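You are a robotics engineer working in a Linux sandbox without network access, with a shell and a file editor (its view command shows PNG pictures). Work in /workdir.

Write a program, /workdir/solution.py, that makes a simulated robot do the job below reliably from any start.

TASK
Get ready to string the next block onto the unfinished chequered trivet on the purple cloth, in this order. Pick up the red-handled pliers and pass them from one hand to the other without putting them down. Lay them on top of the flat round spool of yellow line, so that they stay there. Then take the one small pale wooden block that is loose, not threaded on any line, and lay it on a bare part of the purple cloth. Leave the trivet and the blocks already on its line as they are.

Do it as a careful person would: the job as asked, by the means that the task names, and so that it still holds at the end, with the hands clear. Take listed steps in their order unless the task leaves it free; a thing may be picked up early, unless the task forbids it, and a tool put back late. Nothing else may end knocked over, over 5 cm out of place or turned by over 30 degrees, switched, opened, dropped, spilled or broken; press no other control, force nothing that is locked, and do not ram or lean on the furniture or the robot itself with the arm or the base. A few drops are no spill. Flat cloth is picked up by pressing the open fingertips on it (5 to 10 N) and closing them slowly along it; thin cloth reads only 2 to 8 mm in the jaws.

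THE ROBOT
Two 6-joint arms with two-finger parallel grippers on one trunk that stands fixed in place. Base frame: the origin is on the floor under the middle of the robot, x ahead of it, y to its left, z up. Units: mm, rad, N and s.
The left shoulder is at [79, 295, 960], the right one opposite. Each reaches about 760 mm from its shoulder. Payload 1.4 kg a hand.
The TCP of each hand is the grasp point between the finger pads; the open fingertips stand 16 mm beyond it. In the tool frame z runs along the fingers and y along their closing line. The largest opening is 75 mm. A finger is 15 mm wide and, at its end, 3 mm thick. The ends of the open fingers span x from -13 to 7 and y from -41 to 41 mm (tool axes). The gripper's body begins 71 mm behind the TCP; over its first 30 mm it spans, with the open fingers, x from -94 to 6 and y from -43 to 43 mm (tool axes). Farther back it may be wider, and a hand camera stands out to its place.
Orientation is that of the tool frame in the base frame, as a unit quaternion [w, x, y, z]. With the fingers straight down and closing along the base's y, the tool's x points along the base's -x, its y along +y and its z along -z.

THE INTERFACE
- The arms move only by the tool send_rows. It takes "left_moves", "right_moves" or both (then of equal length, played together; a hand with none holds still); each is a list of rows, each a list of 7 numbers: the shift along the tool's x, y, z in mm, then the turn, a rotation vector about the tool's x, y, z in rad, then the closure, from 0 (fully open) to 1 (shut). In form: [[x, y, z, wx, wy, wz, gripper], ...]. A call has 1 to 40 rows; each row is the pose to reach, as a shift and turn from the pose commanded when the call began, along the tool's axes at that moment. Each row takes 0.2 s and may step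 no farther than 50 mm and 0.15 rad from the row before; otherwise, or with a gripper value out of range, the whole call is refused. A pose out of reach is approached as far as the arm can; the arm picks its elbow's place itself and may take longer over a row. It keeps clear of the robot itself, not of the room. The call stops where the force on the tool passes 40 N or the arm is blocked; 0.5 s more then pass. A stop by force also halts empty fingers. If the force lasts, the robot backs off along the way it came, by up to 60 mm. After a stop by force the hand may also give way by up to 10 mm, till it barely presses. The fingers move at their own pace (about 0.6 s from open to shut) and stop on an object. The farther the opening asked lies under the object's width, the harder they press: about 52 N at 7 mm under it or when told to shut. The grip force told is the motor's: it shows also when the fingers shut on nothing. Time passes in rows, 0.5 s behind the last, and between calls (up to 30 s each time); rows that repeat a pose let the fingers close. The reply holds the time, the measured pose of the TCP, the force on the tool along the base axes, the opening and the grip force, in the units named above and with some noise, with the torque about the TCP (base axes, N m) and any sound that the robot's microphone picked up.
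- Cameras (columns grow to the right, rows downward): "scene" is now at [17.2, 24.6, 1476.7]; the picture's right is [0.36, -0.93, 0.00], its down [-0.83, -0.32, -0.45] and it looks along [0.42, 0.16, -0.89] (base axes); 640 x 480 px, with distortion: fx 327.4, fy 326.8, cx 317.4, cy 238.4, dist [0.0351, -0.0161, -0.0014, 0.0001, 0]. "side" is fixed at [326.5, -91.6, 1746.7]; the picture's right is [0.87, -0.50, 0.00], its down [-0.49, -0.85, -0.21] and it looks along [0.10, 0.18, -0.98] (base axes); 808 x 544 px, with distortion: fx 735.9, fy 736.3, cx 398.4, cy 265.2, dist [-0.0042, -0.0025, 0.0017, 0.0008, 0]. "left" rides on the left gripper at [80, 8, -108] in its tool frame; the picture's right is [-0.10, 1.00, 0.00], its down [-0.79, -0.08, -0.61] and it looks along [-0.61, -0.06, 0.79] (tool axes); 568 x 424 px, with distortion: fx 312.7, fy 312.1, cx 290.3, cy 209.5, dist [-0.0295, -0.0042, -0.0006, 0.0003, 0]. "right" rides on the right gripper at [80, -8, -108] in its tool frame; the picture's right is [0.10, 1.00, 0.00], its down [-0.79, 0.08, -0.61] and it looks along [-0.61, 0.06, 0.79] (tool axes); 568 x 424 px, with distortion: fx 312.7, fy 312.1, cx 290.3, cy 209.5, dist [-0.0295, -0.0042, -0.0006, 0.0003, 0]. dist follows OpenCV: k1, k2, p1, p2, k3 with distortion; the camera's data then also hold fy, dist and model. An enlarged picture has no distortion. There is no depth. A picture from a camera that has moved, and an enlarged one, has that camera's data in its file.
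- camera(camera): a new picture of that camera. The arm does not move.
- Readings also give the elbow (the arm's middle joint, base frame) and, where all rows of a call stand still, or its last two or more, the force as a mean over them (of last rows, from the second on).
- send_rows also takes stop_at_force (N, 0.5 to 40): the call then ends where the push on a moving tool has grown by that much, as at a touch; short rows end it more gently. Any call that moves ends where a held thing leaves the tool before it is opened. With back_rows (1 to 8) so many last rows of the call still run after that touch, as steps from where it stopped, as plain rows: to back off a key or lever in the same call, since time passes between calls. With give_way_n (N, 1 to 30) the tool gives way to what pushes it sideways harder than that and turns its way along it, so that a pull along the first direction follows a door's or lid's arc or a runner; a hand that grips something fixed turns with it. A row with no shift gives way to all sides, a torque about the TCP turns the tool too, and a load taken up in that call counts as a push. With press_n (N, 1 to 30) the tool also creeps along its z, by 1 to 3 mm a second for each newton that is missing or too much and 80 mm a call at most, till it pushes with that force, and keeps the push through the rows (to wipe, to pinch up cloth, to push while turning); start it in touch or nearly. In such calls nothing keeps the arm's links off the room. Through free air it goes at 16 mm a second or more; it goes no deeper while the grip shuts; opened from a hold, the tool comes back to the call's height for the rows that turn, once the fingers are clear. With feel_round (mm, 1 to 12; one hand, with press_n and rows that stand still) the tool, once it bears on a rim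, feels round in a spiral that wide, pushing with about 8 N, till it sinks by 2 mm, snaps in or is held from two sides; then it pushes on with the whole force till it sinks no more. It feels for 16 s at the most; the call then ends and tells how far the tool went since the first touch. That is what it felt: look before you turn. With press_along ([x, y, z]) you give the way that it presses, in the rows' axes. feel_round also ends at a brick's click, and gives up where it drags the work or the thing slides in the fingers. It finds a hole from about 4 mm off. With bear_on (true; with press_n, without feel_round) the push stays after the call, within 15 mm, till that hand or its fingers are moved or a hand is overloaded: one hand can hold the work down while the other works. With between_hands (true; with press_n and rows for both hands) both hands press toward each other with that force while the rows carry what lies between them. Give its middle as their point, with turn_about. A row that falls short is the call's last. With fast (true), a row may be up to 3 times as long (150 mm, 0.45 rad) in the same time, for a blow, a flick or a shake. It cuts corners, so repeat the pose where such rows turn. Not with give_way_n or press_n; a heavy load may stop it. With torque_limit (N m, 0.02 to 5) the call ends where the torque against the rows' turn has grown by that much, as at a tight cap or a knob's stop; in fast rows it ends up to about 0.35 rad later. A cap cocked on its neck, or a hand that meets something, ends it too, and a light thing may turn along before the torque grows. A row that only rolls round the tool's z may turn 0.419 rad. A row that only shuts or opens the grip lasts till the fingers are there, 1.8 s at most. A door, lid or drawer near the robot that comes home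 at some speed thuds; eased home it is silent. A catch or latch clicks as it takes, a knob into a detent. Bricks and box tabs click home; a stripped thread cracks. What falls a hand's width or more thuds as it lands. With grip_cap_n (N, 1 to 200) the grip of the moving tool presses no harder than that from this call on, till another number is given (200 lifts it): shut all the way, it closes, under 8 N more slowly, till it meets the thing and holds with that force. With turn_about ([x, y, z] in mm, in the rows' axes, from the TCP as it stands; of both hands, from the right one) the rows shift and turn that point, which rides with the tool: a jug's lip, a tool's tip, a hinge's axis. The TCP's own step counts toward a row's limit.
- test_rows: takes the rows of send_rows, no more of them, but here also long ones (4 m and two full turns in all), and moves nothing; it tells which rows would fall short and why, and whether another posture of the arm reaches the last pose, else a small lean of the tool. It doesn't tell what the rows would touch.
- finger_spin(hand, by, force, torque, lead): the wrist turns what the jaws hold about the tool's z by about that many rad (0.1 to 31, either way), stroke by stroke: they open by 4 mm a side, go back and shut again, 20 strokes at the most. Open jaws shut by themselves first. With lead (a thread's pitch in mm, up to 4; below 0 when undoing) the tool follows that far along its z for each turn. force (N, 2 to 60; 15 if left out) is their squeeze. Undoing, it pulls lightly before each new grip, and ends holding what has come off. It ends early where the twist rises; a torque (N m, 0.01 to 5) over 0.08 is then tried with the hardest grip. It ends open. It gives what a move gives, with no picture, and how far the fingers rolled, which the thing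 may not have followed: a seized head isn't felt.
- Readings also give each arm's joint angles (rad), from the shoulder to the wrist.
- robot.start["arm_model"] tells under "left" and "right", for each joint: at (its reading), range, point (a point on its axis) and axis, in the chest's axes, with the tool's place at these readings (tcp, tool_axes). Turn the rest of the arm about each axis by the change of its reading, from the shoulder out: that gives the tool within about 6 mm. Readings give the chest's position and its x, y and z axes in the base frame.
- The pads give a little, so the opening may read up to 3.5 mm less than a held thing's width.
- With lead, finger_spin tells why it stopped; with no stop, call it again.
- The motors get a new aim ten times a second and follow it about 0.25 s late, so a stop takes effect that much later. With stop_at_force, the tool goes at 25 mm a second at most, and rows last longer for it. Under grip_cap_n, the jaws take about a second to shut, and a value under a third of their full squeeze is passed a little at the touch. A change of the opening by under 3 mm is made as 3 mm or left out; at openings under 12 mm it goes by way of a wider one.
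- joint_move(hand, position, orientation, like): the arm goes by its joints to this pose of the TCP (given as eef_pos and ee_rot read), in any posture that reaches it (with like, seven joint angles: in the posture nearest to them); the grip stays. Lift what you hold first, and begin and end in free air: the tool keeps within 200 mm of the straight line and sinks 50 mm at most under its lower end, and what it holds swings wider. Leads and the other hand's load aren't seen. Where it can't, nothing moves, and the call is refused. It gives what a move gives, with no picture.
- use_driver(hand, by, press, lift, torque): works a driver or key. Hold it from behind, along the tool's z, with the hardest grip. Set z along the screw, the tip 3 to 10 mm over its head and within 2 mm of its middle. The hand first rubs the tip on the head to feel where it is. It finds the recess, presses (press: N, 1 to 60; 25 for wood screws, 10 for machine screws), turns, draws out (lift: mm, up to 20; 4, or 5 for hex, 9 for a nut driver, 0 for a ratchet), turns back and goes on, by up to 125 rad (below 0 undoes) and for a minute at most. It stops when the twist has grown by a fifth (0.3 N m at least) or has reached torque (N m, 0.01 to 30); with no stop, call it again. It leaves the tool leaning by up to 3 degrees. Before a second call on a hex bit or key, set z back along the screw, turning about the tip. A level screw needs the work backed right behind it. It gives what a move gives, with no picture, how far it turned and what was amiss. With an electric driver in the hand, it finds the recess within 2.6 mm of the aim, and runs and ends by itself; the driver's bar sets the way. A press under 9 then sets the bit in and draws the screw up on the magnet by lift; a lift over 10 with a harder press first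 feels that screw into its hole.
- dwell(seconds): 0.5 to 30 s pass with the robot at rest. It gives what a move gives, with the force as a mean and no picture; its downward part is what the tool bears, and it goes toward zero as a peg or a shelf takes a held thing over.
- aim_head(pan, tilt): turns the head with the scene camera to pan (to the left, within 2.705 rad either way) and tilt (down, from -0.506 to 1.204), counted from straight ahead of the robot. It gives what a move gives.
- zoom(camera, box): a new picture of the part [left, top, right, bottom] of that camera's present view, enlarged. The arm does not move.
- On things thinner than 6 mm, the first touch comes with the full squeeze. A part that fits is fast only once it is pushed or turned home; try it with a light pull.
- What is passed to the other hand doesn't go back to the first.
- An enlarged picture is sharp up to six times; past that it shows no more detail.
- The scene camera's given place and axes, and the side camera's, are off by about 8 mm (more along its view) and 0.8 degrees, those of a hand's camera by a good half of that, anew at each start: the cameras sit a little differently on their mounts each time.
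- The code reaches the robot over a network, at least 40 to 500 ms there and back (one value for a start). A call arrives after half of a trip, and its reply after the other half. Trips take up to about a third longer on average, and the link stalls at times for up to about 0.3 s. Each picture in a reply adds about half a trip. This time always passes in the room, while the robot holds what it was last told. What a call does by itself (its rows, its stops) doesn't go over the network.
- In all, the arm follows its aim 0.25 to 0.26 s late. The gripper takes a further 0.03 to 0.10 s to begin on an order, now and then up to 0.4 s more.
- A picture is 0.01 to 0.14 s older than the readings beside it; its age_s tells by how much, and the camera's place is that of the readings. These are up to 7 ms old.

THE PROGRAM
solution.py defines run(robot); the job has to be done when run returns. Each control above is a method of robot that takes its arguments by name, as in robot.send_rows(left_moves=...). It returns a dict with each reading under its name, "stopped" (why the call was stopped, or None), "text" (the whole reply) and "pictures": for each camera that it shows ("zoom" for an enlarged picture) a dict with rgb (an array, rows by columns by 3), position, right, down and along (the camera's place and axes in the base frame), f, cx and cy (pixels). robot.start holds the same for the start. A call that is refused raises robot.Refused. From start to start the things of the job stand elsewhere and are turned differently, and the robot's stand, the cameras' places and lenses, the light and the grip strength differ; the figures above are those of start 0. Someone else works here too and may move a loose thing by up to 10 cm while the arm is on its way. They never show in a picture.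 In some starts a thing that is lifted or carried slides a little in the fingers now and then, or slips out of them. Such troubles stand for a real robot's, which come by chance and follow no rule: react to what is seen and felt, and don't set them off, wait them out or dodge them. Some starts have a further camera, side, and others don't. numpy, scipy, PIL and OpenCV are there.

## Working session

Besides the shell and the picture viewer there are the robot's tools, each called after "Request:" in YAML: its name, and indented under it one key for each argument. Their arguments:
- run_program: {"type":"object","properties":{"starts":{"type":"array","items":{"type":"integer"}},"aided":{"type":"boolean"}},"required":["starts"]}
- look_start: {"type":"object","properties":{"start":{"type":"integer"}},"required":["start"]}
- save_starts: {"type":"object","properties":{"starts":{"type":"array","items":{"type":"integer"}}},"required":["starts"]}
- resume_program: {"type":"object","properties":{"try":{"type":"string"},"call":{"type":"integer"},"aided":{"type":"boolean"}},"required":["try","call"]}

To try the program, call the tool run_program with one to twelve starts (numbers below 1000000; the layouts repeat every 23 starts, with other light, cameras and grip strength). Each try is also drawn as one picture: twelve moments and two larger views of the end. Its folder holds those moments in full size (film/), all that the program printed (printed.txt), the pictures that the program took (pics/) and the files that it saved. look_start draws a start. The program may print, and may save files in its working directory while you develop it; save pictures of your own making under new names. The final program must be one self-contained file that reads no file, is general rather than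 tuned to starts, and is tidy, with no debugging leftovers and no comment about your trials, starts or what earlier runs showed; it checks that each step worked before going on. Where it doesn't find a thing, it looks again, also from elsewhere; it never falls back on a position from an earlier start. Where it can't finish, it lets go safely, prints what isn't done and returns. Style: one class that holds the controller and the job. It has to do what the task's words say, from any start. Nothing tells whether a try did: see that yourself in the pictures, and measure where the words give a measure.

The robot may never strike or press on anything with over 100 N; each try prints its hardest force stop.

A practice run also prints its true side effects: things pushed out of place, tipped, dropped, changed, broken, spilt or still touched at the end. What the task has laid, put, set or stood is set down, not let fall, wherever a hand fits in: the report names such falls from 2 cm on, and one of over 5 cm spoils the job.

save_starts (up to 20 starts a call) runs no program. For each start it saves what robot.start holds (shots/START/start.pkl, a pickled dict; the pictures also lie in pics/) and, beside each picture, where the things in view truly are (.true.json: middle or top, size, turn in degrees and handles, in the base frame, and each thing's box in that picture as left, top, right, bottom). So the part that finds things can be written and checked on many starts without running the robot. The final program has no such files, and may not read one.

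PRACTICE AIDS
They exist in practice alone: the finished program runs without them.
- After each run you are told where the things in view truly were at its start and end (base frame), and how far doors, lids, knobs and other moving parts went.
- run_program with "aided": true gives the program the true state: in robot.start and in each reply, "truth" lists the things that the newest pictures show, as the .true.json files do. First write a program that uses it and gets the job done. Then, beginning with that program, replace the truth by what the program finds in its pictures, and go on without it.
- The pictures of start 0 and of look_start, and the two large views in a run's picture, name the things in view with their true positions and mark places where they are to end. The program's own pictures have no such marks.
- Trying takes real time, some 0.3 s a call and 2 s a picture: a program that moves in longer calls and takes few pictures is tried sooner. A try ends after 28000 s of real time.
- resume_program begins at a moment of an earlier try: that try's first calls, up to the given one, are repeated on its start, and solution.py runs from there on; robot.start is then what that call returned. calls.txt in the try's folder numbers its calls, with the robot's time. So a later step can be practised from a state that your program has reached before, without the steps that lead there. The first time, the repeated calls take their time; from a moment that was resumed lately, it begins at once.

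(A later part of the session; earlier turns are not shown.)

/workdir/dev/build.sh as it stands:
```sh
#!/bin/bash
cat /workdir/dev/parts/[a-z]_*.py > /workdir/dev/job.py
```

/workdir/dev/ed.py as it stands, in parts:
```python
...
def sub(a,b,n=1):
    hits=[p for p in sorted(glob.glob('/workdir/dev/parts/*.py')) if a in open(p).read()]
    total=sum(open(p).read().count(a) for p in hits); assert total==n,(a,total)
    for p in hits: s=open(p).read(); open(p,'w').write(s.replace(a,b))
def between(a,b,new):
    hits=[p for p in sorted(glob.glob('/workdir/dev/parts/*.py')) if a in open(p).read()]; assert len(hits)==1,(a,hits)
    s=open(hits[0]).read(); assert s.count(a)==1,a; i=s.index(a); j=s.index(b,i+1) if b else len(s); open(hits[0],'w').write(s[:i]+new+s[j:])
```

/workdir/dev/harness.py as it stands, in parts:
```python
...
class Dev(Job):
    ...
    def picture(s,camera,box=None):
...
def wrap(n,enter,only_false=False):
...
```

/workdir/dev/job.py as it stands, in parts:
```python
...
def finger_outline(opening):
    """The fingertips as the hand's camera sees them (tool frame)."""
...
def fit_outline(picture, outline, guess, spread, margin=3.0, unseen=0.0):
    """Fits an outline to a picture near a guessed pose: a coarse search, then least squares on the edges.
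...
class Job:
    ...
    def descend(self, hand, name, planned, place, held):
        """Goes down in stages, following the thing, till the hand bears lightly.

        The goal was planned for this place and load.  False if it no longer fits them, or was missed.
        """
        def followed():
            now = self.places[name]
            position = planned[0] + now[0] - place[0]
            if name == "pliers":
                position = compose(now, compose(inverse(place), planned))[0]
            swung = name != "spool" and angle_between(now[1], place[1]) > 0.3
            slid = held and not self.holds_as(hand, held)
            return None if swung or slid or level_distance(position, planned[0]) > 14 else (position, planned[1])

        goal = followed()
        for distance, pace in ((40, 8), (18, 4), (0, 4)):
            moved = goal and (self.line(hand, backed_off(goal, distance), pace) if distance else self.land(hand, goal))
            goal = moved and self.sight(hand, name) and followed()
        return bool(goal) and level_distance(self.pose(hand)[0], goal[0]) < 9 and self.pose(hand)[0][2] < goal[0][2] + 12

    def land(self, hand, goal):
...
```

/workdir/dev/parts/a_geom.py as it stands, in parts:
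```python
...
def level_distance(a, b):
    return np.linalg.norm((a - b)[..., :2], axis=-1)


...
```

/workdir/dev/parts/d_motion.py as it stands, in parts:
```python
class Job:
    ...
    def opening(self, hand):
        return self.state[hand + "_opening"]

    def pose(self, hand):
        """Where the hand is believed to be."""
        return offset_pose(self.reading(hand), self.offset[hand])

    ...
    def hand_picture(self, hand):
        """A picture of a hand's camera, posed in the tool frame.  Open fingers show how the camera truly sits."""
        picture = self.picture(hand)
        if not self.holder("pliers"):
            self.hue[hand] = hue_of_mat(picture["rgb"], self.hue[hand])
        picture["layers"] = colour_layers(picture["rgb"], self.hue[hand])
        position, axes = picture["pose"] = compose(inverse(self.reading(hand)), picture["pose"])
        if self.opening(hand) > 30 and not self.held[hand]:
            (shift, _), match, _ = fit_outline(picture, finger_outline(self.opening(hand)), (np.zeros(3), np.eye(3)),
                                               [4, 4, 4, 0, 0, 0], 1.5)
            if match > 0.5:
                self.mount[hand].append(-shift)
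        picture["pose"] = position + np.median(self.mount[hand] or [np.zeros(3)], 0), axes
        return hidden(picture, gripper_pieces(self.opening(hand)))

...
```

```bash
cd /workdir && cat dev/t25.py && cat dev/harness.py && cat dev/wrapper.py && cat dev/ed.py && cat dev/brief.sh
```

```text
import sys,glob; sys.path.insert(0,'/workdir/dev')
from harness import *
from multiprocessing import Pool
SIGHT=np.array([-0.55,0,0.83])
def fit(p,o,mode):
    if mode==0:
        f=job.fit_outline(p,o,ID,[6,5,8,0,0,0],1.5)
        for _ in range(3): f=job.fit_outline(p,o,f[0],[4,4,4,0,0,0],1.5)
        return f
    fs=[job.fit_outline(p,o,(d*SIGHT,np.eye(3)),[5,5,5,0,0,0],1.5) for d in(-12,0,12)]
    f=max(fs,key=lambda f:f[1])
    for _ in range(2): f=job.fit_outline(p,o,f[0],[4,4,4,0,0,0],1.5)
    return f
def one(d):
    L=load(d); res={}
    for i,l in enumerate(L):
        h=l['cam']
        if h not in SIDE or l['held'][h] or l['opening'][h]<=30 or len(res.get(h,[]))>=8: continue
        p=dict(l['pic']); p['pose']=compose(inverse(l['reading'][h]),p['pose']); p['layers']=colour_layers(p['rgb'],11)
        o=finger_outline(l['opening'][h]); a,b=fit(p,o,0),fit(p,o,1)
        res.setdefault(h,[]).append([*-a[0][0],a[1],*-b[0][0],b[1]])
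    return ['%s %s A %s sd %.1f m %.2f | B %s sd %.1f m %.2f along %s'%(d[-3:],h[0],np.median(A[:,:3],0).round(1),A[:,2].std(),np.median(A[:,3]),np.median(A[:,4:7],0).round(1),A[:,6].std(),np.median(A[:,7]),(A[:,4:7]@SIGHT).round().astype(int)) for h,r in res.items() for A in [np.array(r)]]
if __name__=='__main__':
  for r in Pool(2).map(one,sorted(sum([glob.glob('/workdir/runs/%s*'%p) for p in sys.argv[1:]],[]))): print('\n'.join(r))
import sys,pickle,time; sys.path.insert(0,'/workdir/dev')
import job
from job import *
np.set_printoptions(suppress=True,linewidth=200,precision=2)
def brief(x):
    if isinstance(x,tuple) and len(x)==2 and isinstance(x[0],np.ndarray) and np.shape(x[1])==(3,3):
        R=x[1]
        if abs(R[2,2]-1)<1e-6: return '%s@%.0f'%(x[0].round(1),np.degrees(yaw_of(x)))
        return '%s z(%.0f,%.0f) x%s'%(x[0].round(1),np.degrees(np.arctan2(R[1,2],R[0,2])),np.degrees(np.arccos(np.clip(-R[2,2],-1,1))),R[:,0].round(2))
    if isinstance(x,(tuple,list)): return '('+', '.join(brief(y) for y in x)+')'
    if isinstance(x,np.ndarray): return str(x.round(1))
    if isinstance(x,float): return '%.1f'%x
    if callable(x): return x.__name__
    if isinstance(x,dict): return '.'
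    return str(x)
NAMES={'pliers':'pliers','spool':'line spool','block':'pale wooden block'}
class Dev(Job):
    def __init__(s,robot):
        s.f=open('dbg.txt','w'); s.log=[]; s.T={t['name']:t for t in robot.start.get('truth') or []}; s.stack=[]; s.moves=[]; s.maps=[]
        super().__init__(robot)
        for f in ('fit_outline','track_cloth'):
            if not hasattr(job,'_'+f): setattr(job,'_'+f,getattr(job,f))
        def fit(picture,outline,guess,spread,*a,**k):
            r=job._fit_outline(picture,outline,guess,spread,*a,**k); outline[0][0]=='dull' or s.log[-1]['fits'].append((picture['pose'],outline,r,guess)); return r
        job.fit_outline=fit
    def pr(s,*a): print('%6.1f'%s.state['time'],' '*len(s.stack),*a,file=s.f,flush=True)
    def send(s,hand,poses,**o):
        ok=super().send(hand,poses,**o)
        odd=[l for l in s.state['text'].split('\n') if not l.startswith(('left_','right_','time','chest','head','left joints','right joints'))]
        if odd or not ok: s.pr('ODD',ok,s.state['stopped'],odd,s.opening(hand),s.state[hand+'_eef_pos'])
        return ok
    def follow(s,hand,path,pace,learn=True):
        ok=super().follow(hand,path,pace,learn); s.moves.append(dict(hand=hand,path=path,cmd=s.command[hand],q=s.joints(hand),read=s.reading(hand),learn=learn and ok,load=s.held[hand] and s.held[hand][0])); (p,R),_=forward(hand,path[-1]); p1,R1=s.reading(hand)
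        s.pr('move',hand[0],s.pose(hand)[0].round(),'err',(p1-p).round(1),np.degrees(turn_of(R1@R.T)).round(1),'trim',s.trim[hand][:3].round(),'op',s.opening(hand),'' if learn else 'nolearn'); return ok
    def grip(s,hand,*a,**k):
        r=super().grip(hand,*a,**k); s.pr('grip',hand[0],brief(a),s.opening(hand),s.state[hand+'_grip_force']); return r
    def picture(s,camera,box=None):
        reply=s.robot.camera(camera=camera) if box is None else s.robot.zoom(camera=camera,box=box)
        class R:
            camera=zoom=staticmethod(lambda **k:reply)
        rb,s.robot=s.robot,R
        try: p=super().picture(camera,box)
        finally: s.robot=rb
        for t in reply.get('truth') or []: s.T[t['name']]=t
        s.log.append(dict(cam=camera,tag='/'.join(s.stack),pic=dict(p),time=s.state['time'],truth={t['name']:t for t in reply.get('truth') or []},T=dict(s.T),fits=[],held=dict(s.held),places=dict(s.places),hue=dict(s.hue),mount={h:(np.median(s.mount[h] or [np.zeros(3)],0),len(s.mount[h])) for h in SIDE},
            reading={h:s.reading(h) for h in SIDE},joints={h:s.joints(h) for h in SIDE},opening={h:s.opening(h) for h in SIDE},offset={h:s.offset[h].copy() for h in SIDE},mat_yaw=s.mat_yaw))
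        return p
    def fits(s): return ' '.join('%.2f/%.2f'%f[2][1:] for f in s.log[-1]['fits'])
    def look(s,hand):
        p=super().look(hand); o=s.offset[hand]; s.log[-1]['offset'][hand]=o.copy(); return p
    def sight(s,hand,name):
        r=super().sight(hand,name); o=s.offset[hand]; t=s.log[-1]['truth'].get(NAMES.get(name))
        s.pr('sight #%d'%(len(s.log)-1),hand[0],name,brief(s.places[name]),s.fits(),'off',o[:3].round(),np.degrees(o[3:]).round(1),'true %s@%d'%(t['centre'],t['yaw']) if t else ''); return r
    def check_grip(s,hand,p):
        super().check_grip(hand,p)
        if s.held[hand] and s.held[hand][0]=='pliers': s.pr('held #%d'%(len(s.log)-1),hand[0],s.held[hand][1][0].round(1),'x',s.held[hand][1][1][:,0].round(2),'z',s.held[hand][1][1][:,2].round(2),s.fits())
    def survey(s):
        s.stack.append('survey'); super().survey(); s.stack.pop()
        s.pr('survey #%d'%(len(s.log)-5),{k:brief(v) for k,v in s.places.items()},'yaw %.1f'%np.degrees(s.mat_yaw),s.laid,s.fits())
        s.maps.append({k:np.packbits(getattr(s,k)) for k in('table','bare','trivet','clutter')}|dict(places=dict(s.places),at=len(s.log)-5))
    def save(s):
        for l in s.log: l['pic']['rgb']=cv2.imencode('.png',l['pic']['rgb'])[1]
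        pickle.dump(s.moves,open('moves.pkl','wb')); pickle.dump(s.log,open('log.pkl','wb')); pickle.dump(s.maps,open('maps.pkl','wb'))
def wrap(n,enter,only_false=False):
    def f(s,*a,**k):
        if enter: s.pr('>',n,*[brief(x) for x in a]); s.stack.append(n)
        try: r=getattr(Job,n)(s,*a,**k)
        finally:
            if enter: s.stack.pop()
        if not only_false or not r: s.pr('<' if enter else '=',n,'' if enter else a[0],brief(r),*([s.fits()] if n=='close_in' else []))
        return r
    f.__name__=n; setattr(Dev,n,f)
for n in 'pass_pliers lay_pliers lay_block pull_block hand_over close_in pick_up put_down let_go'.split(): wrap(n,True)
for n in 'pliers_grasp block_grasp block_pull meeting taking'.split(): wrap(n,False)
for n in 'travel line descend locate'.split(): wrap(n,False,True)
def _laying(s,hand,place,held=None):
    r=Job.laying(s,hand,place,held)
    if not held: s.pr('= laying',hand,brief(r))
    return r
Dev.laying=_laying
def dev_run(robot):
    j=Dev(robot); t=time.process_time()
    try: j.work()
    finally: j.pr('END cpu %.0f'%(time.process_time()-t),j.laid); j.save()
def load(path):
    L=pickle.load(open(path+'/log.pkl','rb'))
    for l in L:
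        l['pic']['rgb']=cv2.imdecode(l['pic']['rgb'],1)
        l['offset']={h:np.r_[0,0,o[3],o[:3]] if len(o)==4 else o for h,o in l['offset'].items()}
    return L
def true_pliers(t):
    yaw=np.radians(t['yaw']); v=heading(yaw+np.pi/2); c=np.array(t['centre'],float)
    return lying(*(c+v*8*np.sign((np.array(t['handles'][0])-c)@v))[:2],yaw,c[2])
def true_block(t): return lying(t['centre'][0],t['centre'][1],np.radians(t['yaw']),t['centre'][2])
def prep(l,frame='base'):
    """a logged hand picture as look() would give it"""
    h=l['cam']; p=dict(l['pic']); pos,ax=compose(inverse(l['reading'][h]),p['pose']); p['pose']=(pos+l['mount'][h][0],ax)
    p['raw']=p['layers']=colour_layers(p['rgb'],hue_of_mat(p['rgb'],l['hue'][h])); p=hidden(p,gripper_pieces(l['opening'][h]))
    if frame=='base': p['pose']=compose(offset_pose(l['reading'][h],l['offset'][h]),p['pose'])
    return p
def draw(p,outline,pose,im=None,s=1,col=(0,255,0)):
    if im is None: im=cv2.resize((255*(p['rgb'][...,::-1]/255.)**.75).astype(np.uint8),None,fx=s,fy=s,interpolation=cv2.INTER_CUBIC)
    poses=(pose[0][None],pose[1][None])
    q=dict(p,layers={o[0]:np.zeros((2,2),np.float32) for o in outline})
    for u in project(p,across_outline(q,outline,poses,[0.])[0])[0]: cv2.circle(im,tuple(int(round(v)) for v in (u+.5)*s-.5),1,col,-1)
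    return im
def sheet(ims,n,path='/workdir/dev/m1.png'):
    h=max(i.shape[0] for i in ims); w=max(i.shape[1] for i in ims); ims=[np.pad(i,((0,h-i.shape[0]),(0,w-i.shape[1]),(0,0))) for i in ims]
    while len(ims)%n: ims.append(ims[0]*0)
    cv2.imwrite(path,np.vstack([np.hstack(ims[i:i+n]) for i in range(0,len(ims),n)]))
RUNS=['008_start7','008_start14','008_start15','009_start8','009_start18','009_start30','009_start3']
ID=(np.zeros(3),np.eye(3))
def planof(L,at):
    plan=plan_view([l['pic'] for l in L[at:at+5]]); plan['layers']=colour_layers(plan['rgb'],hue_of_mat(plan['rgb'],11)); return plan
def offline(run,survey=-1):
    """a Job with the map and the readings of a logged survey"""
    import types
    run='/workdir/runs/'+run.replace('_','_start'); L=load(run); m=pickle.load(open(run+'/maps.pkl','rb'))[survey]; l=L[m['at']]
    st={}
    for h in SIDE:
        p,R=l['reading'][h]; x,y,z,w=Rotation.from_matrix(R).as_quat()
        st.update({h+'_eef_pos':p,h+'_ee_rot':[w,x,y,z],h+'_joint angles':np.insert(l['joints'][h],2,0),h+'_opening':l['opening'][h]})
    j=Job(types.SimpleNamespace(start=st))
    for k in('table','bare','trivet','clutter'): setattr(j,k,np.unpackbits(m[k]).reshape(MAP_SHAPE)>0)
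    j.places=dict(m['places']); j.offset={h:l['offset'][h].copy() for h in SIDE}; j.mat_yaw=L[-1]['mat_yaw']; j.L=L; j.at=m['at']; j.eye=l['pic']['pose'][0]
    j.laid['pliers']=bool(j.places['pliers']) and j.places['pliers'][0][2]>780
    j.note('block',j.places['block']); return j
import sys; sys.path.insert(0,'/workdir/dev')
from harness import dev_run as run
import glob
def sub(a,b,n=1):
    hits=[p for p in sorted(glob.glob('/workdir/dev/parts/*.py')) if a in open(p).read()]
    total=sum(open(p).read().count(a) for p in hits); assert total==n,(a,total)
    for p in hits: s=open(p).read(); open(p,'w').write(s.replace(a,b))
def between(a,b,new):
    hits=[p for p in sorted(glob.glob('/workdir/dev/parts/*.py')) if a in open(p).read()]; assert len(hits)==1,(a,hits)
    s=open(hits[0]).read(); assert s.count(a)==1,a; i=s.index(a); j=s.index(b,i+1) if b else len(s); open(hits[0],'w').write(s[:i]+new+s[j:])
#!/bin/bash
# brief.sh RUN [width] : the log without plain moves and repeats
grep -v -E ' move [lr] | grip [lr] |^ *[0-9.]+ +< [a-z_]+ +None|(grasp|taking|pull) (left|right) \(inf' /workdir/runs/${1/_/_start}/dbg.txt | sed -E "s/  +/ /g; s/\[ /[/g; s/\. / /g; s/\.\]/]/g; s/\.0,/,/g; s/np\.//g; s/'//g; s/ x\[[^]]*\]//g; s/( [0-9.-]+\/[0-9.]+){4,}/ ../g; s/\.[0-9] / /g" | awk '{k=$0; sub(/^ *[0-9.]+ /,"",k); if (k!=p1 && k!=p2 && k!=p3) print; p3=p2; p2=p1; p1=k}' | cut -c1-${2:-150}
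```

```bash
cd /workdir && cat dev/parts/c_see.py
```

```text
def ramp(value, low, high):
    return np.clip((value - low) / (high - low), 0, 1)


def tints(rgb):
    """Hue in degrees, saturation and chroma."""
    r, g, b = np.moveaxis(blur(rgb, 0.9), -1, 0)
    top = np.maximum(r, np.maximum(g, b))
    chroma = top - np.minimum(r, np.minimum(g, b))
    return np.degrees(np.arctan2(np.sqrt(3) * (g - b), 2 * r - g - b)), chroma / (top + 6), chroma


def hue_of_mat(rgb, default):
    hue, saturation, chroma = tints(rgb)
    mat = reddish(rgb) & (saturation > 0.4) & (chroma > 20)
    return float(np.median(hue[mat])) if mat.mean() > 0.08 else default


def colour_layers(rgb, mat_hue):
    """For each stuff that matters, how much each pixel looks like it (0 to 1); hues count from the mat's."""
    hue, saturation, chroma = tints(rgb)
    hue, lit = hue - mat_hue, ramp(chroma, 5, 14)
    cloth = ramp(hue, -20, -30) * ramp(hue, -85, -70) * ramp(saturation, 0.25, 0.4) * lit
    return {"handle": ramp(hue, -3, -6) * ramp(hue, -24, -17) * ramp(saturation, 0.35, 0.52) * lit,
            "steel": ramp(saturation, 0.45, 0.25),
            "wood": ramp(hue, 4.5, 8.5) * ramp(hue, 32, 24) * ramp(saturation, 0.12, 0.25) * lit,
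            "line": ramp(hue, 15, 23) * ramp(hue, 70, 55) * ramp(saturation, 0.1, 0.25) * lit,
            "cloth": cloth,
            "not cloth": 1 - cloth,
            "mat": ramp(np.abs(hue), 13, 8) * ramp(saturation, 0.2, 0.35),
            "dull": -np.log(blur(rgb, 0.9).max(2) + 3 * chroma + 5) / 1.2}


def edge(layer, points, outward, radius=0.0, half_height=0.0, along=None):
    """Samples of a thing's outline: which layer it stands out in, and how its rim is rounded and how high.

    The outline runs level unless `along` tells its direction.
    """
    points = np.asarray(points, float)
    outward = np.broadcast_to(unit(np.asarray(outward, float)), points.shape)
    along = np.cross(UP, outward) if along is None else np.broadcast_to(along, points.shape)
    return layer, points, outward, along, np.broadcast_to(radius, len(points))[:, None], half_height


def straight_edges(layer, corners, spacing, **rim):
    """The outline along level corners that go anticlockwise."""
    points, outward = [], []
    for a, b in zip(corners, corners[1:]):
        count = max(round(np.linalg.norm(b - a) / spacing), 1)
        points += [a + (b - a) * (i + 0.5) / count for i in range(count)]
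        outward += [unit(np.cross(b - a, UP))] * count
    return edge(layer, points, np.array(outward), **rim)


def pliers_outline(gape):
    """Pliers, open by this angle, with x towards the nose and the origin near their balance point."""
    u = np.arange(-78, 13, 3.0)
    v, radius = (np.interp(u, HANDLE[:, 0], HANDLE[:, i]) for i in (1, 2))
    across = np.linspace(-3, 3, 6)[:, None] * [0, 1, 0]
    parts = []
    for side in (-1, 1):
        middle = np.stack([u, side * v, 0 * u], 1)
        half = [edge("handle", middle, out * np.cross(UP, np.gradient(middle, axis=0)), radius) for out in (-1, 1)]
        half += [edge("handle", HANDLE[end] * [1, side, 0] + across, [out, 0, 0], *rim)
                 for end, out, rim in ((0, -1, (2.9, 2.1)), (-1, 1, (2.3, 4.3)))]
        half.append(straight_edges("steel", (JAW * [1, -side, 1])[::side], 3.5, half_height=4.7))
        swing = turned(side * gape / 2 * UP)
        parts += [(layer, HINGE + (points - HINGE) @ swing, outward @ swing, along @ swing, *rim)
                  for layer, points, outward, along, *rim in half]
    return parts


def block_outlines(layer):
    """The block on its broad and on its narrow side, from where its middle is when it lies flat."""
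    corners = np.array([[1, 1, 0], [-1, 1, 0], [-1, -1, 0], [1, -1, 0], [1, 1, 0]])
    return [[straight_edges(layer, corners * [BLOCK[0] / 2 - 1, width / 2 - 1, 0] + (height - BLOCK[2]) / 2 * UP, 1.5,
                            radius=1, half_height=height / 2 - 1)] for width, height in (BLOCK[1:], BLOCK[:0:-1])]


def spool_outline():
    """The ring of line, from the middle of the spool's top."""
    out = heading(np.arange(48) * np.pi / 24)
    return [edge("line", 43 * out - 9 * UP, out, half_height=5.5), edge("line", 33.5 * out - 3 * UP, -out)]


def finger_outline(opening):
    """The fingertips as the hand's camera sees them (tool frame)."""
    inner = [[x, 0, z] for x, z in ((-7, 10), (-14, 2.5), (-19, -5), (-24.5, -13.5), (-30, -22), (-35, -29.5))]
    outer = [[7.2, y, z] for y, z in ((2.6, 7.5), (3.5, 2.5), (4.5, -3.5), (5.6, -9.5), (7, -15.5), (9.9, -22.5))]
    parts = ((inner, [0, -1, 0], [0.6, 0, 0.8]), (outer, [0, 1, 0], [0, -0.2, 1]),
             ([[7.5, 1.5, 10.8]] * 4, [0.8, 0, 0.6], [0, 1, 0]))
    return [edge("dull", mirror * np.add(points, [0, opening / 2, 0]), mirror * outward, along=mirror * along)
            for mirror in np.array([[1, -1, 1], [1, 1, 1]]) for points, outward, along in parts]


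def across_outline(picture, outline, poses, steps):
    """For each pose: the outline's points, their outward directions, and their layers' values so many mm outward."""
    found, top, back = [], poses[1][:, None, :, 2], np.swapaxes(poses[1], 1, 2)
    for layer, points, outward, along, radius, half_height in outline:
        points = placed(poses, points)
        normal = unit(np.cross(along @ back, points - picture["pose"][0]))
        outward = np.where(dot(normal, outward @ back)[..., None] < 0, -normal, normal)
        points = points + radius * outward + half_height * np.tanh(20 * dot(outward, top))[..., None] * top
        values = [sample(picture, picture["layers"][layer], points + step * outward, np.nan) for step in steps]
        found.append((points, outward, np.stack(values, -1)))
    return [np.concatenate(parts, 1) for parts in zip(*found)]


def outline_match(picture, outline, poses, margin):
    """For each pose and point, how much more the stuff shows just inside the outline than outside; NaN if hidden."""
    return across_outline(picture, outline, poses, (-margin, margin))[2] @ [1, -1]


def edge_misses(picture, outline, pose, reach):
    """The outline's points, outward directions, how far outward the picture's edge lies, and how clear it is."""
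    points, outward, values = (a[0] for a in across_outline(picture, outline, (pose[0][None], pose[1][None]),
                                                            np.linspace(-reach, reach, 15)))
    values = np.where(np.isfinite(values.sum(1, keepdims=True)), values, 0)
    inside, outside = values[:, :2].mean(1), values[:, -2:].mean(1)
    share = (values.mean(1) - outside) / np.maximum(inside - outside, 0.1)
    return points, outward, reach * (2 * np.clip(share, 0, 1) - 1), ramp(inside - outside, 0.25, 0.7)


def fit_outline(picture, outline, guess, spread, margin=3.0, unseen=0.0):
    """Fits an outline to a picture near a guessed pose: a coarse search, then least squares on the edges.

    spread holds how far the guess may be off: shifts along and turns about the thing's own axes; unseen is what
    a point out of view counts for.  Gives the pose, how well the part of the outline that is in view matches
    (0 to 1), and the share that is in view.
    """
    def poses(steps):
        return compose(guess, ((steps * spread)[..., :3], turned((steps * spread)[..., 3:])))

    def cost(steps):
        match = np.nan_to_num(outline_match(picture, outline, poses(steps), margin), nan=unseen)
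        return 0.01 * dot(steps, steps) - match.mean(1)

    best = minimise(cost, np.zeros(6), 1.0, rounds=8)[0]
    for reach in margin * np.array([1.5, 1.5, 1.2, 1, 0.8, 0.8]):
        position, axes = poses(best)
        points, outward, misses, clear = edge_misses(picture, outline, (position, axes), reach)
        slopes = np.hstack([outward @ guess[1], np.cross(points - position, outward) @ guess[1]]) * spread
        slopes = np.hstack([slopes, np.ones((len(slopes), 1))])     # blur may swell or shrink the whole outline
        step = np.zeros(7)
        for _ in range(4):
            weighted = slopes.T * clear / (1 + ((misses - slopes @ step) / (0.25 * reach)) ** 2)
            step = np.linalg.solve(weighted @ slopes + np.eye(7), weighted @ misses - np.append(best, 0))
        best = best + step[:6]
    match = outline_match(picture, outline, poses(best[None]), 2.0)[0]
    seen = np.isfinite(match)
    return poses(best), match[seen].sum() / max(seen.sum(), 1), seen.mean()


def find_outline(picture, outline, anchors, height, where):
    """Finds a lying thing anywhere that the map layer `where` allows; gives what fit_outline gives.

    anchors are points of the thing that show its first layer: they are tried on the spots where that stands out.
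    """
    grid = MAP_GRID + (height - TABLE) * UP
    layer = np.nan_to_num(sample(picture, picture["layers"][outline[0][0]], grid))
    shown = (blur(layer, 3 / MAP_CELL) - blur(layer, 14 / MAP_CELL)) * where
    spots = []
    while len(spots) < 40 and shown.max() > 0.15:
        row, column = np.unravel_index(shown.argmax(), MAP_SHAPE)
        spots.append(grid[row, column])
        cv2.circle(shown, (int(column), int(row)), round(9 / MAP_CELL), 0, -1)
    if not spots:
        return None, 0.0, 0.0
    spot, anchor, yaw = grid_of(range(len(spots)), range(len(anchors)), np.radians(np.arange(0, 360, 10)))
    axes = turned(yaw[:, None] * UP)
    positions = np.array(spots)[spot] - dot(axes, np.array(anchors, float)[anchor, None])
    coarse = [(layer, *(values[::2] for values in rim), half_height) for layer, *rim, half_height in outline]
    scores = np.nan_to_num(outline_match(picture, coarse, (positions, axes), 4.0)).mean(1)
    fits = []
    for _ in range(3):
        i = scores.argmax()
        if scores[i] > -1:
            fits.append(fit_outline(picture, outline, (positions[i], axes[i]), [6, 6, 0, 0, 0, 0.17]))
        scores[np.linalg.norm(positions - positions[i], axis=1) < 15] = -1
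    return max(fits, key=merit)


def merit(fit):
    return fit[1] * np.sqrt(fit[2])


def best_fit(fits, enough):
    """The best of some fits; those behind one that matches well enough are not made."""
    made = []
    for fit in fits:
        made.append(fit)
        if fit[1] > enough and fit[2] > 0.25:
            break
    return max(made, key=merit)


def prism(sections, half_height):
    """Points that span a thing of these half widths along its x; the first and the last are its ends."""
    points = [(x, side * y, z) for x, y in sections for side in (-1, 1) for z in (-half_height, half_height)]
    return np.array([(sections[0][0], 0, 0)] + points + [(sections[-1][0], 0, 0)], float)


# For each thing: its outlines, the height of its origin, where its colour shows, what spans it,
# the least match that counts as seeing it, and how much of it must be in view to judge.
OUTLINES = {"pliers": [pliers_outline(gape) for gape in GAPES], "spool": [spool_outline()],
            "block": block_outlines("wood") + block_outlines("not cloth")}
ORIGIN_HEIGHT = {"pliers": PLIERS_HALF_HEIGHT, "spool": SPOOL_HEIGHT, "block": BLOCK[2] / 2}
ANCHORS = {"pliers": [(0, 16, 0), (0, -16, 0), (-35, 20, 0), (-35, -20, 0)], "spool": [(38, 0, 0)],
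           "block": [(0, 0, 0)]}
HULLS = {"pliers": prism([(-85, 27), (-35, 28), (10, 24), (55, 13), (87, 7)], PLIERS_HALF_HEIGHT),
         "spool": SPOOL_RADIUS * heading(np.arange(24) * np.pi / 12),
         "block": prism([(-BLOCK[0] / 2, BLOCK[1] / 2), (BLOCK[0] / 2, BLOCK[1] / 2)], BLOCK[2] / 2)}
LEAST_MATCH = {"pliers": 0.45, "spool": 0.33, "block": 0.64}
LEAST_SHARE = {"pliers": 0.25, "spool": 0.2, "block": 0.5}
WEIGHTS = {"pliers": 2.5, "block": 0.0}
SLANTS = {"pliers": 0.1, "block": 0.2}
BALANCE = {"pliers": np.array([8.0, 0, 0]), "block": np.zeros(3)}


def span_of(held):
    """Points that span what a hand holds, in the tool frame."""
    return placed(held[1], HULLS[held[0]]) if held else np.zeros((0, 3))


def pieces_of(held):
    """What a hand holds, as convex pieces in the tool frame."""
    if held[0] != "pliers":
        return [span_of(held)]
    knots = [[(u, side * (v + y), z) for y, z in ((-r, 0), (r, 0), (0, -r), (0, r))]
             for side in (-1, 1) for u, v, r in HANDLE]
    pieces = [a + b for a, b in zip(knots, knots[1:]) if a[0][0] < b[0][0]]
    return [placed(held[1], np.array(piece)) for piece in pieces + [prism([(15, 19), (87, 9)], 5)]]


def find_thing(picture, name, where, support=TABLE):
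    """The pose of a thing that lies on something of this height, or None."""
    fit = best_fit((find_outline(picture, outline, ANCHORS[name], support + ORIGIN_HEIGHT[name], where)
                    for outline in OUTLINES[name]), LEAST_MATCH[name] + 0.18)
    return fit[0] if merit(fit) > LEAST_MATCH[name] else None


def fit_held_pliers(picture, guess, spread, pivot):
    """Fits of pliers that are in the air, the best first.

    Where the guess matches badly, they are also tried nearer and farther, slid, and swung about a pivot.
    """
    outline, unseen = OUTLINES["pliers"][0], 0.65
    fits = [fit_outline(picture, outline, guess, spread, unseen=unseen)]
    if fits[0][1] < 0.95:
        sight = unit(guess[0] - picture["pose"][0])
        guesses = [(guess[0] + depth * sight, guess[1]) for depth in (-16, 16)]
        for slide, swing in zip(*grid_of([-22, 0, 22], [-0.3, 0, 0.3])):
            axes = turned([0, swing, 0])
            guesses.append(compose(guess, (pivot - axes @ (pivot + [slide, 0, 0]), axes)))
        fits += [fit_outline(picture, outline, other, [12, spread[1], 12, 0.1, 0.15, 0.1], unseen=unseen)
                 for other in guesses]
    return sorted(fits, key=lambda fit: (unseen - fit[1]) * fit[2] - 0.025 * (fit is fits[0]))


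def pads_on(pose):
    """Where the pads are in the frame of a thing whose pose in the tool frame is given."""
    return placed(inverse(pose), PADS[None])[0]


def gape_of(picture, pose):
    """How far open pliers at this pose look."""
    poses = pose[0][None], pose[1][None]
    return GAPES[np.argmax([np.nansum(outline_match(picture, outline, poses, 3.0)) for outline in OUTLINES["pliers"]])]


def share_in_view(picture, name, pose):
    return np.isfinite(outline_match(picture, OUTLINES[name][0], (pose[0][None], pose[1][None]), 2.0)).mean()


def seems_there(picture, name, pose):
    """Whether a thing seems to be in its place, however unclear its edges are."""
    if name == "spool":
        disc = pose[0] + np.array([0.2, 0.4, 0.6])[:, None, None] * HULLS[name]
        mat = sample(picture, picture["layers"]["mat"], disc, np.nan)
        return np.nansum(mat) <= 0.4 * np.isfinite(mat).sum()
    inside = across_outline(picture, OUTLINES[name][0], (pose[0][None], pose[1][None]), [-3.0])[2]
    return np.nansum(inside) > {"pliers": 0.7, "block": 0.35}[name] * np.isfinite(inside).sum()


def track_thing(picture, name, expected, leeway):
    """The pose of a thing that lies about where expected, or None."""
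    spread = [leeway, leeway, 0, 0, 0, {"pliers": 0.1, "spool": 0, "block": 0.2}[name]]
    pose, match, share = best_fit((fit_outline(picture, outline, expected, spread) for outline in OUTLINES[name]), 0.86)
    return pose if match > 0.5 and share > 0.5 * LEAST_SHARE[name] else None


def track_cloth(picture, bare, expected):
    """Where a picture shows the expected spot of the cloth, by laying the map's bare cloth over it; or None."""
    reach, search = 60, 24
    grid = level_grid(expected[0][:2] - MAP_CELL * (reach + search), MAP_CELL, (2 * (reach + search) + 1,) * 2,
                      expected[0][2])
    purple = sample(picture, picture["layers"]["cloth"], grid, np.nan)[search:-search, search:-search]
    scores = cv2.matchTemplate(on_map(bare, grid).astype(np.float32), np.nan_to_num(2 * purple - 1), cv2.TM_CCORR)
    if scores.max() < max(0.35 * np.nansum(purple), 300):
        return None
    row, column = np.unravel_index(scores.argmax(), scores.shape)
    return expected[0] - MAP_CELL * np.array([column - search, row - search, 0]), expected[1]


def covered(shape, pieces):
    """A mask of the convex hulls of these sets of pixels."""
    mask = np.zeros(shape, np.uint8)
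    for pixels in pieces:
        cv2.fillConvexPoly(mask, cv2.convexHull(pixels.astype(np.int32)), 1)
    return mask > 0


def footprint(name, pose):
    return covered(MAP_SHAPE, [cells(placed(pose, HULLS[name]))])


def masked(picture, mask):
    """A picture whose layers are unknown under a mask."""
    return dict(picture, layers={name: np.where(mask, np.float32(np.nan), layer)
                                 for name, layer in picture["layers"].items()})


def hidden(picture, pieces):
    """A picture whose layers are unknown behind these convex pieces."""
    return masked(picture, grown(covered(picture["rgb"].shape[:2], [project(picture, piece) for piece in pieces]), 3))


def gripper_pieces(opening):
    """What a hand's camera sees of its own gripper, as convex pieces in the tool frame."""
    tip = [(-8, 0, 16), (7, 0, 16), (7, 3, 16), (-8, 3, 16)]
    waist = [(-36, 0, -20), (8, 0, -20), (8, 16, -20), (-36, 10, -20)]
    root = [(-50, 0, -38), (-91, 0, -52), (-91, 10, -52), (9, 0, -55), (9, 34, -50), (9, 34, -70)]
    pieces = [(np.array(piece) + [0, opening / 2, 0]) * [1, side, 1]
              for side in (-1, 1) for piece in (tip + waist, waist + root)]
    return pieces + [np.array([(x, y, z) for x in (-94, 8) for y in (-55, 55) for z in (-56, -85)])]


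def plan_view(pictures):
    """Pictures from one place, joined into one that looks straight down and lies on the map's cells."""
    rgb = np.zeros(MAP_SHAPE + (3,), np.float32)
    for picture in pictures:
        colours = sample(picture, picture["rgb"], MAP_GRID, (np.nan,) * 3)
        rgb = np.where(np.isfinite(colours), colours, rgb)
    eye = pictures[0]["pose"][0]
    cx, cy = (eye[:2] - MAP_ORIGIN) / MAP_CELL
    return {"rgb": rgb, "pose": (eye, np.diag([1.0, 1, -1])), "f": (eye[2] - TABLE) / MAP_CELL, "cx": cx, "cy": cy}


def weave_yaw(plan, mat):
    """The direction of the mat's longer pitch, from the two peaks in the spectrum of a plan view."""
    size = 1024
    brightness = np.log(plan["rgb"].sum(2) + 20)
    texture = np.clip(brightness - blur(brightness, 5), -0.3, 0.3) * blur(grown(mat, -8), 4)
    power = blur(np.abs(np.fft.fftshift(np.fft.fft2(texture, (size, size)))) ** 2, 1.5)
    yaws = np.radians(np.arange(0, 180, 0.2))
    peaks = size / 2 + heading(yaws + [[0], [np.pi / 2]]) * size * MAP_CELL / WEAVE[:, None, None]
    strength = cv2.remap(power, *np.moveaxis(peaks[..., :2], -1, 0).astype(np.float32), cv2.INTER_LINEAR)
    return yaws[strength.prod(0).argmax()]


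def largest(mask):
    """The largest connected part of a mask."""
    _, labels, stats, _ = cv2.connectedComponentsWithStats(mask.astype(np.uint8), connectivity=4)
    return labels == 1 + stats[1:, cv2.CC_STAT_AREA].argmax() if len(stats) > 1 else mask


def filled(mask, convex=False):
    """A mask with its holes filled, or with each part's convex hull filled."""
    contours = cv2.findContours(mask.astype(np.uint8), cv2.RETR_EXTERNAL, cv2.CHAIN_APPROX_SIMPLE)[0]
    contours = [cv2.convexHull(contour) for contour in contours] if convex else contours
    return cv2.drawContours(np.zeros(mask.shape, np.uint8), contours, -1, 1, -1) > 0


def distance_from(mask):
    """For each map cell, the distance to the mask in mm."""
    return cv2.distanceTransform((~mask).astype(np.uint8), cv2.DIST_L2, 5) * MAP_CELL
```

```bash
cd /workdir && python - <<'E'
import sys; sys.path.insert(0,'/workdir/dev')
from ed import *
between('''            (shift, _), match, _ = fit_outline(picture, finger_outline''','''        picture["pose"] = position + np.median''','''            outline, fingers = finger_outline(self.opening(hand)), (np.zeros(3), np.eye(3))
            for spread in ([6, 5, 8], [4, 4, 4], [4, 4, 4], [4, 4, 4]):
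                fingers, match, _ = fit_outline(picture, outline, fingers, spread + [0, 0, 0], 1.5)
            if match > 0.5:
                self.mount[hand].append(-fingers[0])
''')
sub('''        return bool(goal) and level_distance(self.pose(hand)[0], goal[0]) < 9 and self.pose(hand)[0][2] < goal[0][2] + 12
''','''        position = self.pose(hand)[0]
        return bool(goal) and level_distance(position, goal[0]) < 9 and position[2] < goal[0][2] + 12
''')
E
dev/build.sh; awk 'length>120{print FILENAME": "FNR}' dev/parts/*.py; python - <<'E'
import re
s=open('/workdir/dev/harness.py').read()
s=s.replace("for n in 'travel line descend locate'.split(): wrap(n,False,True)","for n in 'travel line descend locate land'.split(): wrap(n,False,True)")
open('/workdir/dev/harness.py','w').write(s)
E
cat dev/t16.py; time python dev/t16.py 021 2>&1 | tail -30
```

```text
import sys; sys.path.insert(0,'/workdir/dev')
from harness import *
import glob,types
# replay the first survey of logged runs
for run in sorted(glob.glob('/workdir/runs/'+sys.argv[1]+'*')):
    L=load(run); l=L[2]; j=offline(run.split('/')[-1].replace('start',''),0)
    k=Job(j.robot); pics=iter([x['pic'] for x in L[2:7]]); k.picture=lambda *a:next(pics); k.park=lambda h:0; k.robot.aim_head=lambda **a:k.state
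    k.survey(); T=l['T']
    print(run[-11:],{n:brief(v) for n,v in k.places.items()},'area %.2f'%((k.bare|k.trivet).sum()*2.25/CLOTH_AREA),np.degrees(k.gape),T['pliers']['centre'])
21_start106 {'pliers': '[165.2 443.7 768. ]@-96', 'spool': '[ 403.9 -108.1  782. ]@-10', 'block': '[550.9 152.6 764. ]@147', 'cloth': '[431.5 117.  762. ]@0'} area 1.13 0.0 [168.0, 451.0, 768.0]
21_start107 {'pliers': '[592.6 312.6 768. ]@-18', 'spool': '[ 496.7 -167.7  782. ]@-80', 'block': '[ 616.1 -189.3  764. ]@98', 'cloth': '[496.  -9. 762.]@0'} area 1.07 0.0 [593.0, 298.0, 768.0]
21_start108 {'pliers': '[303.3 393.6 768. ]@150', 'spool': '[506.9 -69.  782. ]@0', 'block': '[620.4  11.6 764. ]@143', 'cloth': '[506.5 120.  762. ]@0'} area 1.10 0.0 [310.0, 410.0, 768.0]
21_start109 {'pliers': '[349.8 442.4 768. ]@104', 'spool': '[ 546.7 -102.9  782. ]@-0', 'block': '[706.2  53.8 764. ]@63', 'cloth': '[578.5 123.  762. ]@0'} area 1.07 0.0 [358.0, 454.0, 768.0]
21_start110 {'pliers': '[233.2 477.2 768. ]@39', 'spool': '[544.7 -22.1 782. ]@40', 'block': '[725.4 111.7 764. ]@121', 'cloth': '[550.  166.5 762. ]@0'} area 1.10 0.0 [227.0, 465.0, 768.0]
21_start111 {'pliers': '[300.6 381.8 768. ]@-178', 'spool': '[517.3 -70.7 782. ]@-60', 'block': '[612.4  49.8 764. ]@36', 'cloth': '[515.5 132.  762. ]@0'} area 1.10 0.0 [285.0, 385.0, 768.0]
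21_start112 {'pliers': '[337.5 372.  768. ]@156', 'spool': '[568.4 -87.4 782. ]@0', 'block': '[729.5 154.  764. ]@-100', 'cloth': '[590.5 136.5 762. ]@0'} area 1.14 0.0 [333.0, 372.0, 768.0]
21_start113 {'pliers': '[308.6 436.7 768. ]@138', 'spool': '[474.  29. 782.]@-0', 'block': '[659.5  94.9 764. ]@3', 'cloth': '[491.5 213.  762. ]@0'} area 1.10 0.0 [324.0, 428.0, 768.0]
21_start114 {'pliers': '[206.2 429.9 768. ]@-21', 'spool': '[577.3 -34.  782. ]@60', 'block': '[530.2  50.4 764. ]@-12', 'cloth': '[536.5 148.5 762. ]@0'} area 1.09 0.0 [206.0, 435.0, 768.0]
21_start115 {'pliers': '[281.2 361.6 768. ]@-22', 'spool': '[508.7 -96.6 782. ]@-40', 'block': '[659.4  23.1 764. ]@45', 'cloth': '[520. 123. 762.]@0'} area 1.13 0.0 [269.0, 356.0, 768.0]
21_start116 {'pliers': '[222.1 407.  768. ]@50', 'spool': '[ 483.3 -105.   782. ]@0', 'block': '[609.8  77.6 764. ]@80', 'cloth': '[503.5 115.5 762. ]@0'} area 1.10 0.0 [231.0, 412.0, 768.0]
21_start117 {'pliers': '[286.8 327.8 768. ]@121', 'spool': '[600.9 -63.4 782. ]@180', 'block': '[660.  122.6 764. ]@41', 'cloth': '[592. 129. 762.]@0'} area 1.12 0.0 [277.0, 325.0, 768.0]
real	0m56.986s
user	0m56.377s
sys	0m1.281s
```

```bash
cd /workdir && cat dev/parts/e_plan.py; cat dev/sum.py
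```

```text
    # ------------------------------------------------------------------------------------------ choosing poses
    # Each plan gives (cost, tool pose, opening, ...) for a thing's pose; the cost is inf where it can't be done.

    def setback_cost(self, poses):
        """Extra cost of tool poses like those at which something went wrong."""
        return sum(2 * np.exp(-dot(poses[0] - position, poses[0] - position) / 30 ** 2
                              - angle_between(poses[1], axes) ** 2 / 0.3 ** 2) for position, axes in self.setbacks)

    def approach_cost(self, hand, poses, opening, held, wanted_gap):
        """Cost of working at these poses and of coming down to them."""
        cost = 0.4 * angle_between(poses[1], self.pose(hand)[1]) + self.setback_cost(poses)
        wanted_room = 15 + 5 * (WEIGHTS[held[0]] if held else 0)
        for distance in (0, 30, HOVER):
            q, room = self.solve(hand, backed_off(poses, distance))
            gap = self.clearance(hand, q, opening, held, landing=True)
            cost = cost + np.where((room < 2) | (gap < 4), np.inf, (short_of(room, wanted_room) / 10) ** 2
                                   + (short_of(gap, wanted_gap) / 7) ** 2)
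        return cost

    def laying(self, hand, place, held=None):
        """How to lay what the hand holds, or would hold, on a place; the opening is that for letting go."""
        name, grip = held = held or self.held[hand]
        yaw, pitch, lean = grid_of(np.radians(np.arange(0, 360, 10)), [0, -0.8, 0.8, -1.6, 1.6, -2.6, 2.6],
                                   [0, -1.3, 1.3])
        slant = np.stack([lean, pitch, 0 * yaw], 1)
        axes = turned(yaw[:, None] * UP) @ grip[1].T @ turned(slant * SLANTS[name])
        poses = place[0] - axes @ placed(grip, BALANCE[name][None])[0], axes
        span = placed(poses, span_of(held))
        opening = self.opening(hand) + RELEASE if held is self.held[hand] else {"pliers": 60, "block": 35}[name]
        feet = np.concatenate([span, placed(poses, fingertips(opening - RELEASE))], 1)
        lowest = np.where(level_distance(feet, place[0]) < SPOOL_RADIUS, feet[..., 2], np.inf).min(1)
        poses[0][:, 2] += place[0][2] - lowest
        cost = self.approach_cost(hand, poses, opening, held, 18) + dot(slant, slant)
        if name == "block":
            cost += (short_of(on_map(distance_from(self.trivet), span).min(1), 18) / 5) ** 2
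        else:
            cost += (short_of(on_map(self.off_clutter, span).min(1), 25) / 9) ** 2
            if self.places["block"] and self.places["cloth"]:
                block = self.places["block"][0]
                ways = [off_segment(span, block, block + 160 * unit((end - block) * [1, 1, 0])).min(1)
                        for end in (self.places["cloth"][0], arm_base(self.nearest_hand("cloth")))]
                cost += (short_of(np.min(ways, 0), 70) / 16) ** 2
        return *cheapest(cost, poses), opening

    def laying_costs(self, hand, name, place, spots, flips, tilts):
        """What laying a thing would cost after each grasp: so far along it, with the hand so turned and so tilted."""
        grasps, index = np.unique(np.stack(np.broadcast_arrays(spots, flips, tilts), 1), axis=0, return_inverse=True)
        grips = (inverse(standing(np.array([spot, 0, 0]), pointing_down(flip, tilt), 0, -ORIGIN_HEIGHT[name]))
                 for spot, flip, tilt in grasps)
        return np.array([self.laying(hand, place, (name, grip))[0] for grip in grips])[index.ravel()]

    def nearest_hand(self, name):
        return min(SIDE, key=lambda hand: level_distance(self.places[name][0], arm_base(hand)))

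    def pliers_grasp(self, hand, pliers):
        """How to take lying pliers, if it can be with their handles in view.

        The first hand takes the head and leaves their middle free for the second.  A grip on the head also shuts them.
        """
        flip, tilt, lean, skew = grid_of([0, np.pi], np.radians(np.arange(-30, 46, 7.5)),
                                         [0, -0.12, 0.12, -0.22, 0.22], [0, -0.25, 0.25])
        yaw = yaw_of(pliers) + flip + skew
        axes = turned(lean[:, None] * heading(yaw)) @ pointing_down(yaw, tilt)
        awkward = flip + ((tilt * np.cos(flip) - 0.15) / 0.45) ** 2 + (lean / 0.08) ** 2 + (skew / 0.15) ** 2
        plans, support = [], pliers[0][2] - PLIERS_HALF_HEIGHT
        for spot, extra in ({-18: 0, 0: 1, -40: 1.5, 50: 3} if self.taker else {50: 0, -45: 3, -62: 6}).items():
            opening = 55.0 if spot > 30 else FULL_OPENING
            poses = standing(placed(pliers, np.array([[spot, 0, 0]]))[0], axes, opening, support)
            cost = self.approach_cost(hand, poses, opening, None, 25) + awkward + extra
            if spot < 30:
                cost += (self.gape * (HINGE[0] - spot) / 4) ** 2 if self.gape * (HINGE[0] - spot) < 14 else np.inf
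            cost[(spot * np.cos(flip) <= 0) & (tilt < -0.3)] = np.inf     # the gripper's body would come down on them
            if self.taker and cost.min() < np.inf:
                good = cost < cost.min() + 8
                cost[good] += self.laying_costs(hand, "pliers", self.places["spool"], spot, flip[good], tilt[good])
                cost[~good] = np.inf
            plans.append((*cheapest(cost, poses), opening))
        return min(plans, key=lambda plan: plan[0])

    def taking(self, taker, held_at, lean):
        """How to take pliers from a hand that holds them so far along and leans so far towards their nose.

        The pose is given against the pliers' far face, and the fingers go a little deeper than on a table.
        The hands should form a V, since the wrists reach their ends where the hands face each other squarely.
        """
        spots = [spot for spot in (0, -22, -40, 50) if abs(spot - held_at) > 30]
        spot, flip, tilt = grid_of(spots, [0, np.pi], np.radians(np.arange(-14, 29, 7)))
        cost = (self.laying_costs(taker, "pliers", self.places["spool"], spot, flip, tilt) + flip + (tilt / 0.5) ** 2
                + ((spot + 20) / 18) ** 2 + (short_of(np.abs(spot - held_at), 46) / 4) ** 2
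                + (short_of(np.abs(lean + tilt * np.cos(flip)), 0.55) / 0.25) ** 2)
        poses = standing(spot[:, None] * [1.0, 0, 0], pointing_down(flip, tilt), 0, -PLIERS_HALF_HEIGHT - 4.5)
        return cheapest(cost, poses)

    def meeting(self, giver, taker, grip):
        """Where the giver offers the pliers: low over bare table in the taker's reach, with room for it to adjust."""
        pliers = self.held[giver][1]
        stances = compose(compose(pliers, TURNED_OVER), backed_off(grip, np.array([[0], [STAND_OFF]])))
        errors = turned(0.13 * np.array([[1, 0, 0], [-1, 0, 0], [0, 1, 0], [0, -1, 0]]))
        adjusted = stances[0], stances[1] @ errors
        free = self.free
        if self.places["block"]:
            free = np.minimum(free, 30 + distance_from(footprint("block", self.places["block"])))

        def offers(choices):
            yaw, tilt, roll = choices[..., 3:].T
            axes = (pointing_down(SIDE[giver] * (yaw - np.pi / 2), np.pi / 2 + tilt)
                    @ turned(SIDE[giver] * roll[..., None] * UP))
            return choices[..., :3] - axes @ pliers[0], axes

        def cost(choices):
            offer = offers(choices)
            total = (0.5 * choices[:, 3] ** 2 + choices[:, 4] ** 2 + ((choices[:, 2] - TABLE) / 70) ** 2
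                     + (short_of(on_map(free, choices[:, :3]), 75) / 30) ** 2 + 2 * self.setback_cost(offer)
                     + (short_of(560, level_distance(choices[:, :3], arm_base(taker))) / 50) ** 2)
            for hand, poses in ((giver, (offer[0][None], offer[1][None])), (taker, compose(offer, stances))):
                q, room = self.solve(hand, poses)
                gap = self.clearance(hand, q, FULL_OPENING, self.held[hand])
                total += ((short_of(room, 18) / 5) ** 2 + (short_of(gap, 50) / 10) ** 2).sum(0)
            room = self.solve(taker, compose(offer, (adjusted[0][..., None, :], adjusted[1][..., None, :, :])))[1]
            return total + (short_of(room.min((0, 1)), 12) / 4) ** 2

        searches = [minimise(cost, [520, 30, 880, 0, 0, roll], [90, 90, 25, 0.4, 0.2, 0.3], rounds=18)
                    for roll in (-1.4, 0, 1.4)]
        return offers(min(searches, key=lambda search: search[1])[0])

    def block_grasp(self, hand, block):
        """How to take the lying block so that it can be laid on the cloth."""
        flip, skew, tilt = grid_of([0, np.pi], np.radians(np.arange(-18, 19, 6)), np.radians(np.arange(-20, 43, 4)))
        awkward = ((skew / 0.2) ** 2 + (tilt / 0.6) ** 2
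                   + self.laying_costs(hand, "block", self.places["cloth"], 0, 0, tilt))
        plans = []
        for across, width in ((0, BLOCK[1]), (np.pi / 2, BLOCK[0])):
            opening = width + 22
            poses = standing(block[0], pointing_down(yaw_of(block) + across + flip + skew, tilt), opening, TABLE)
            cost = self.approach_cost(hand, poses, opening, None, 18) + awkward + across
            plans.append((*cheapest(cost, poses), opening))
        return min(plans, key=lambda plan: plan[0])

    def block_pull(self, hand, block):
        """How to hook shut fingers over a far block's edge and slide it nearer; the plan ends with that way."""
        away = block[0] - arm_base(hand)
        yaw, tilt, roll, veer, length, beyond = grid_of(
            np.arctan2(away[1], away[0]) + np.radians([-30, -15, 0, 15, 30]), np.radians(np.arange(32, 61, 4)),
            [-np.pi / 2, np.pi / 2], np.radians([-18, 0, 18]), [50, 75, 100], [5, 8, 12])
        axes = pointing_down(yaw, tilt) @ turned(roll[:, None] * UP)
        far_edge = (heading(yaw) @ block[1] @ HULLS["block"].T).max(1)
        tip_height = short_of(beyond * np.tan(np.radians(80) - tilt), BLOCK[2])
        spot = block[0] + (far_edge + beyond)[:, None] * heading(yaw) - 7 * axes[..., 2]
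        poses = standing(spot, axes, 0, TABLE + tip_height)
        way = -length[:, None] * heading(yaw + veer)
        goal = block[0] + way + short_of(BLOCK[2] / np.tan(np.radians(80) - tilt), beyond)[:, None] * heading(yaw)
        reach = level_distance(goal, arm_base(self.nearest_hand("cloth")))
        cost = (self.approach_cost(hand, poses, 0, None, 15)
                + self.approach_cost(hand, (poses[0] + way, axes), 0, None, 15)
                + (np.maximum(reach - 600, 0) / 18) ** 2 + (short_of(on_map(self.free, goal), 55) / 12) ** 2
                + (short_of(on_map(self.free, goal - way / 2), 30) / 5) ** 2
                + (short_of(on_map(distance_from(self.bare), goal), 30) / 6) ** 2
                + (veer / 0.3) ** 2 + length / 60 + (tilt / 0.9) ** 2 + ((12 - beyond) / 3.5) ** 2)
        return *cheapest(cost, poses), 0.0, way[np.argmin(cost)]
"""sum.py RUN : what went other than straight in each start"""
import sys,glob,re,collections
for run in sorted(glob.glob('/workdir/runs/'+sys.argv[1]+'_start*')):
    t=open(run+'/dbg.txt').read(); c=collections.Counter()
    for k,p in dict(descendF='= descend .* False',travelF='= travel .* False',lineF='= line .* False',odd='ODD',survey='survey #',pull='> pull_block',pick='> pick_up',put='> put_down',over='> hand_over',lost='sight #[0-9]+ . [a-z]+ None',locateF='= locate').items():
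        n=len(re.findall(p,t))
        if n!=dict(survey=3,pick=2,put=2,over=1).get(k,0): c[k]=n
    print(run.split('/')[-1],t.strip().split('\n')[-1].split()[0],dict(c))
```

```bash
cd /workdir && cp dev/wrapper.py solution.py
```

```text
(no output)
```

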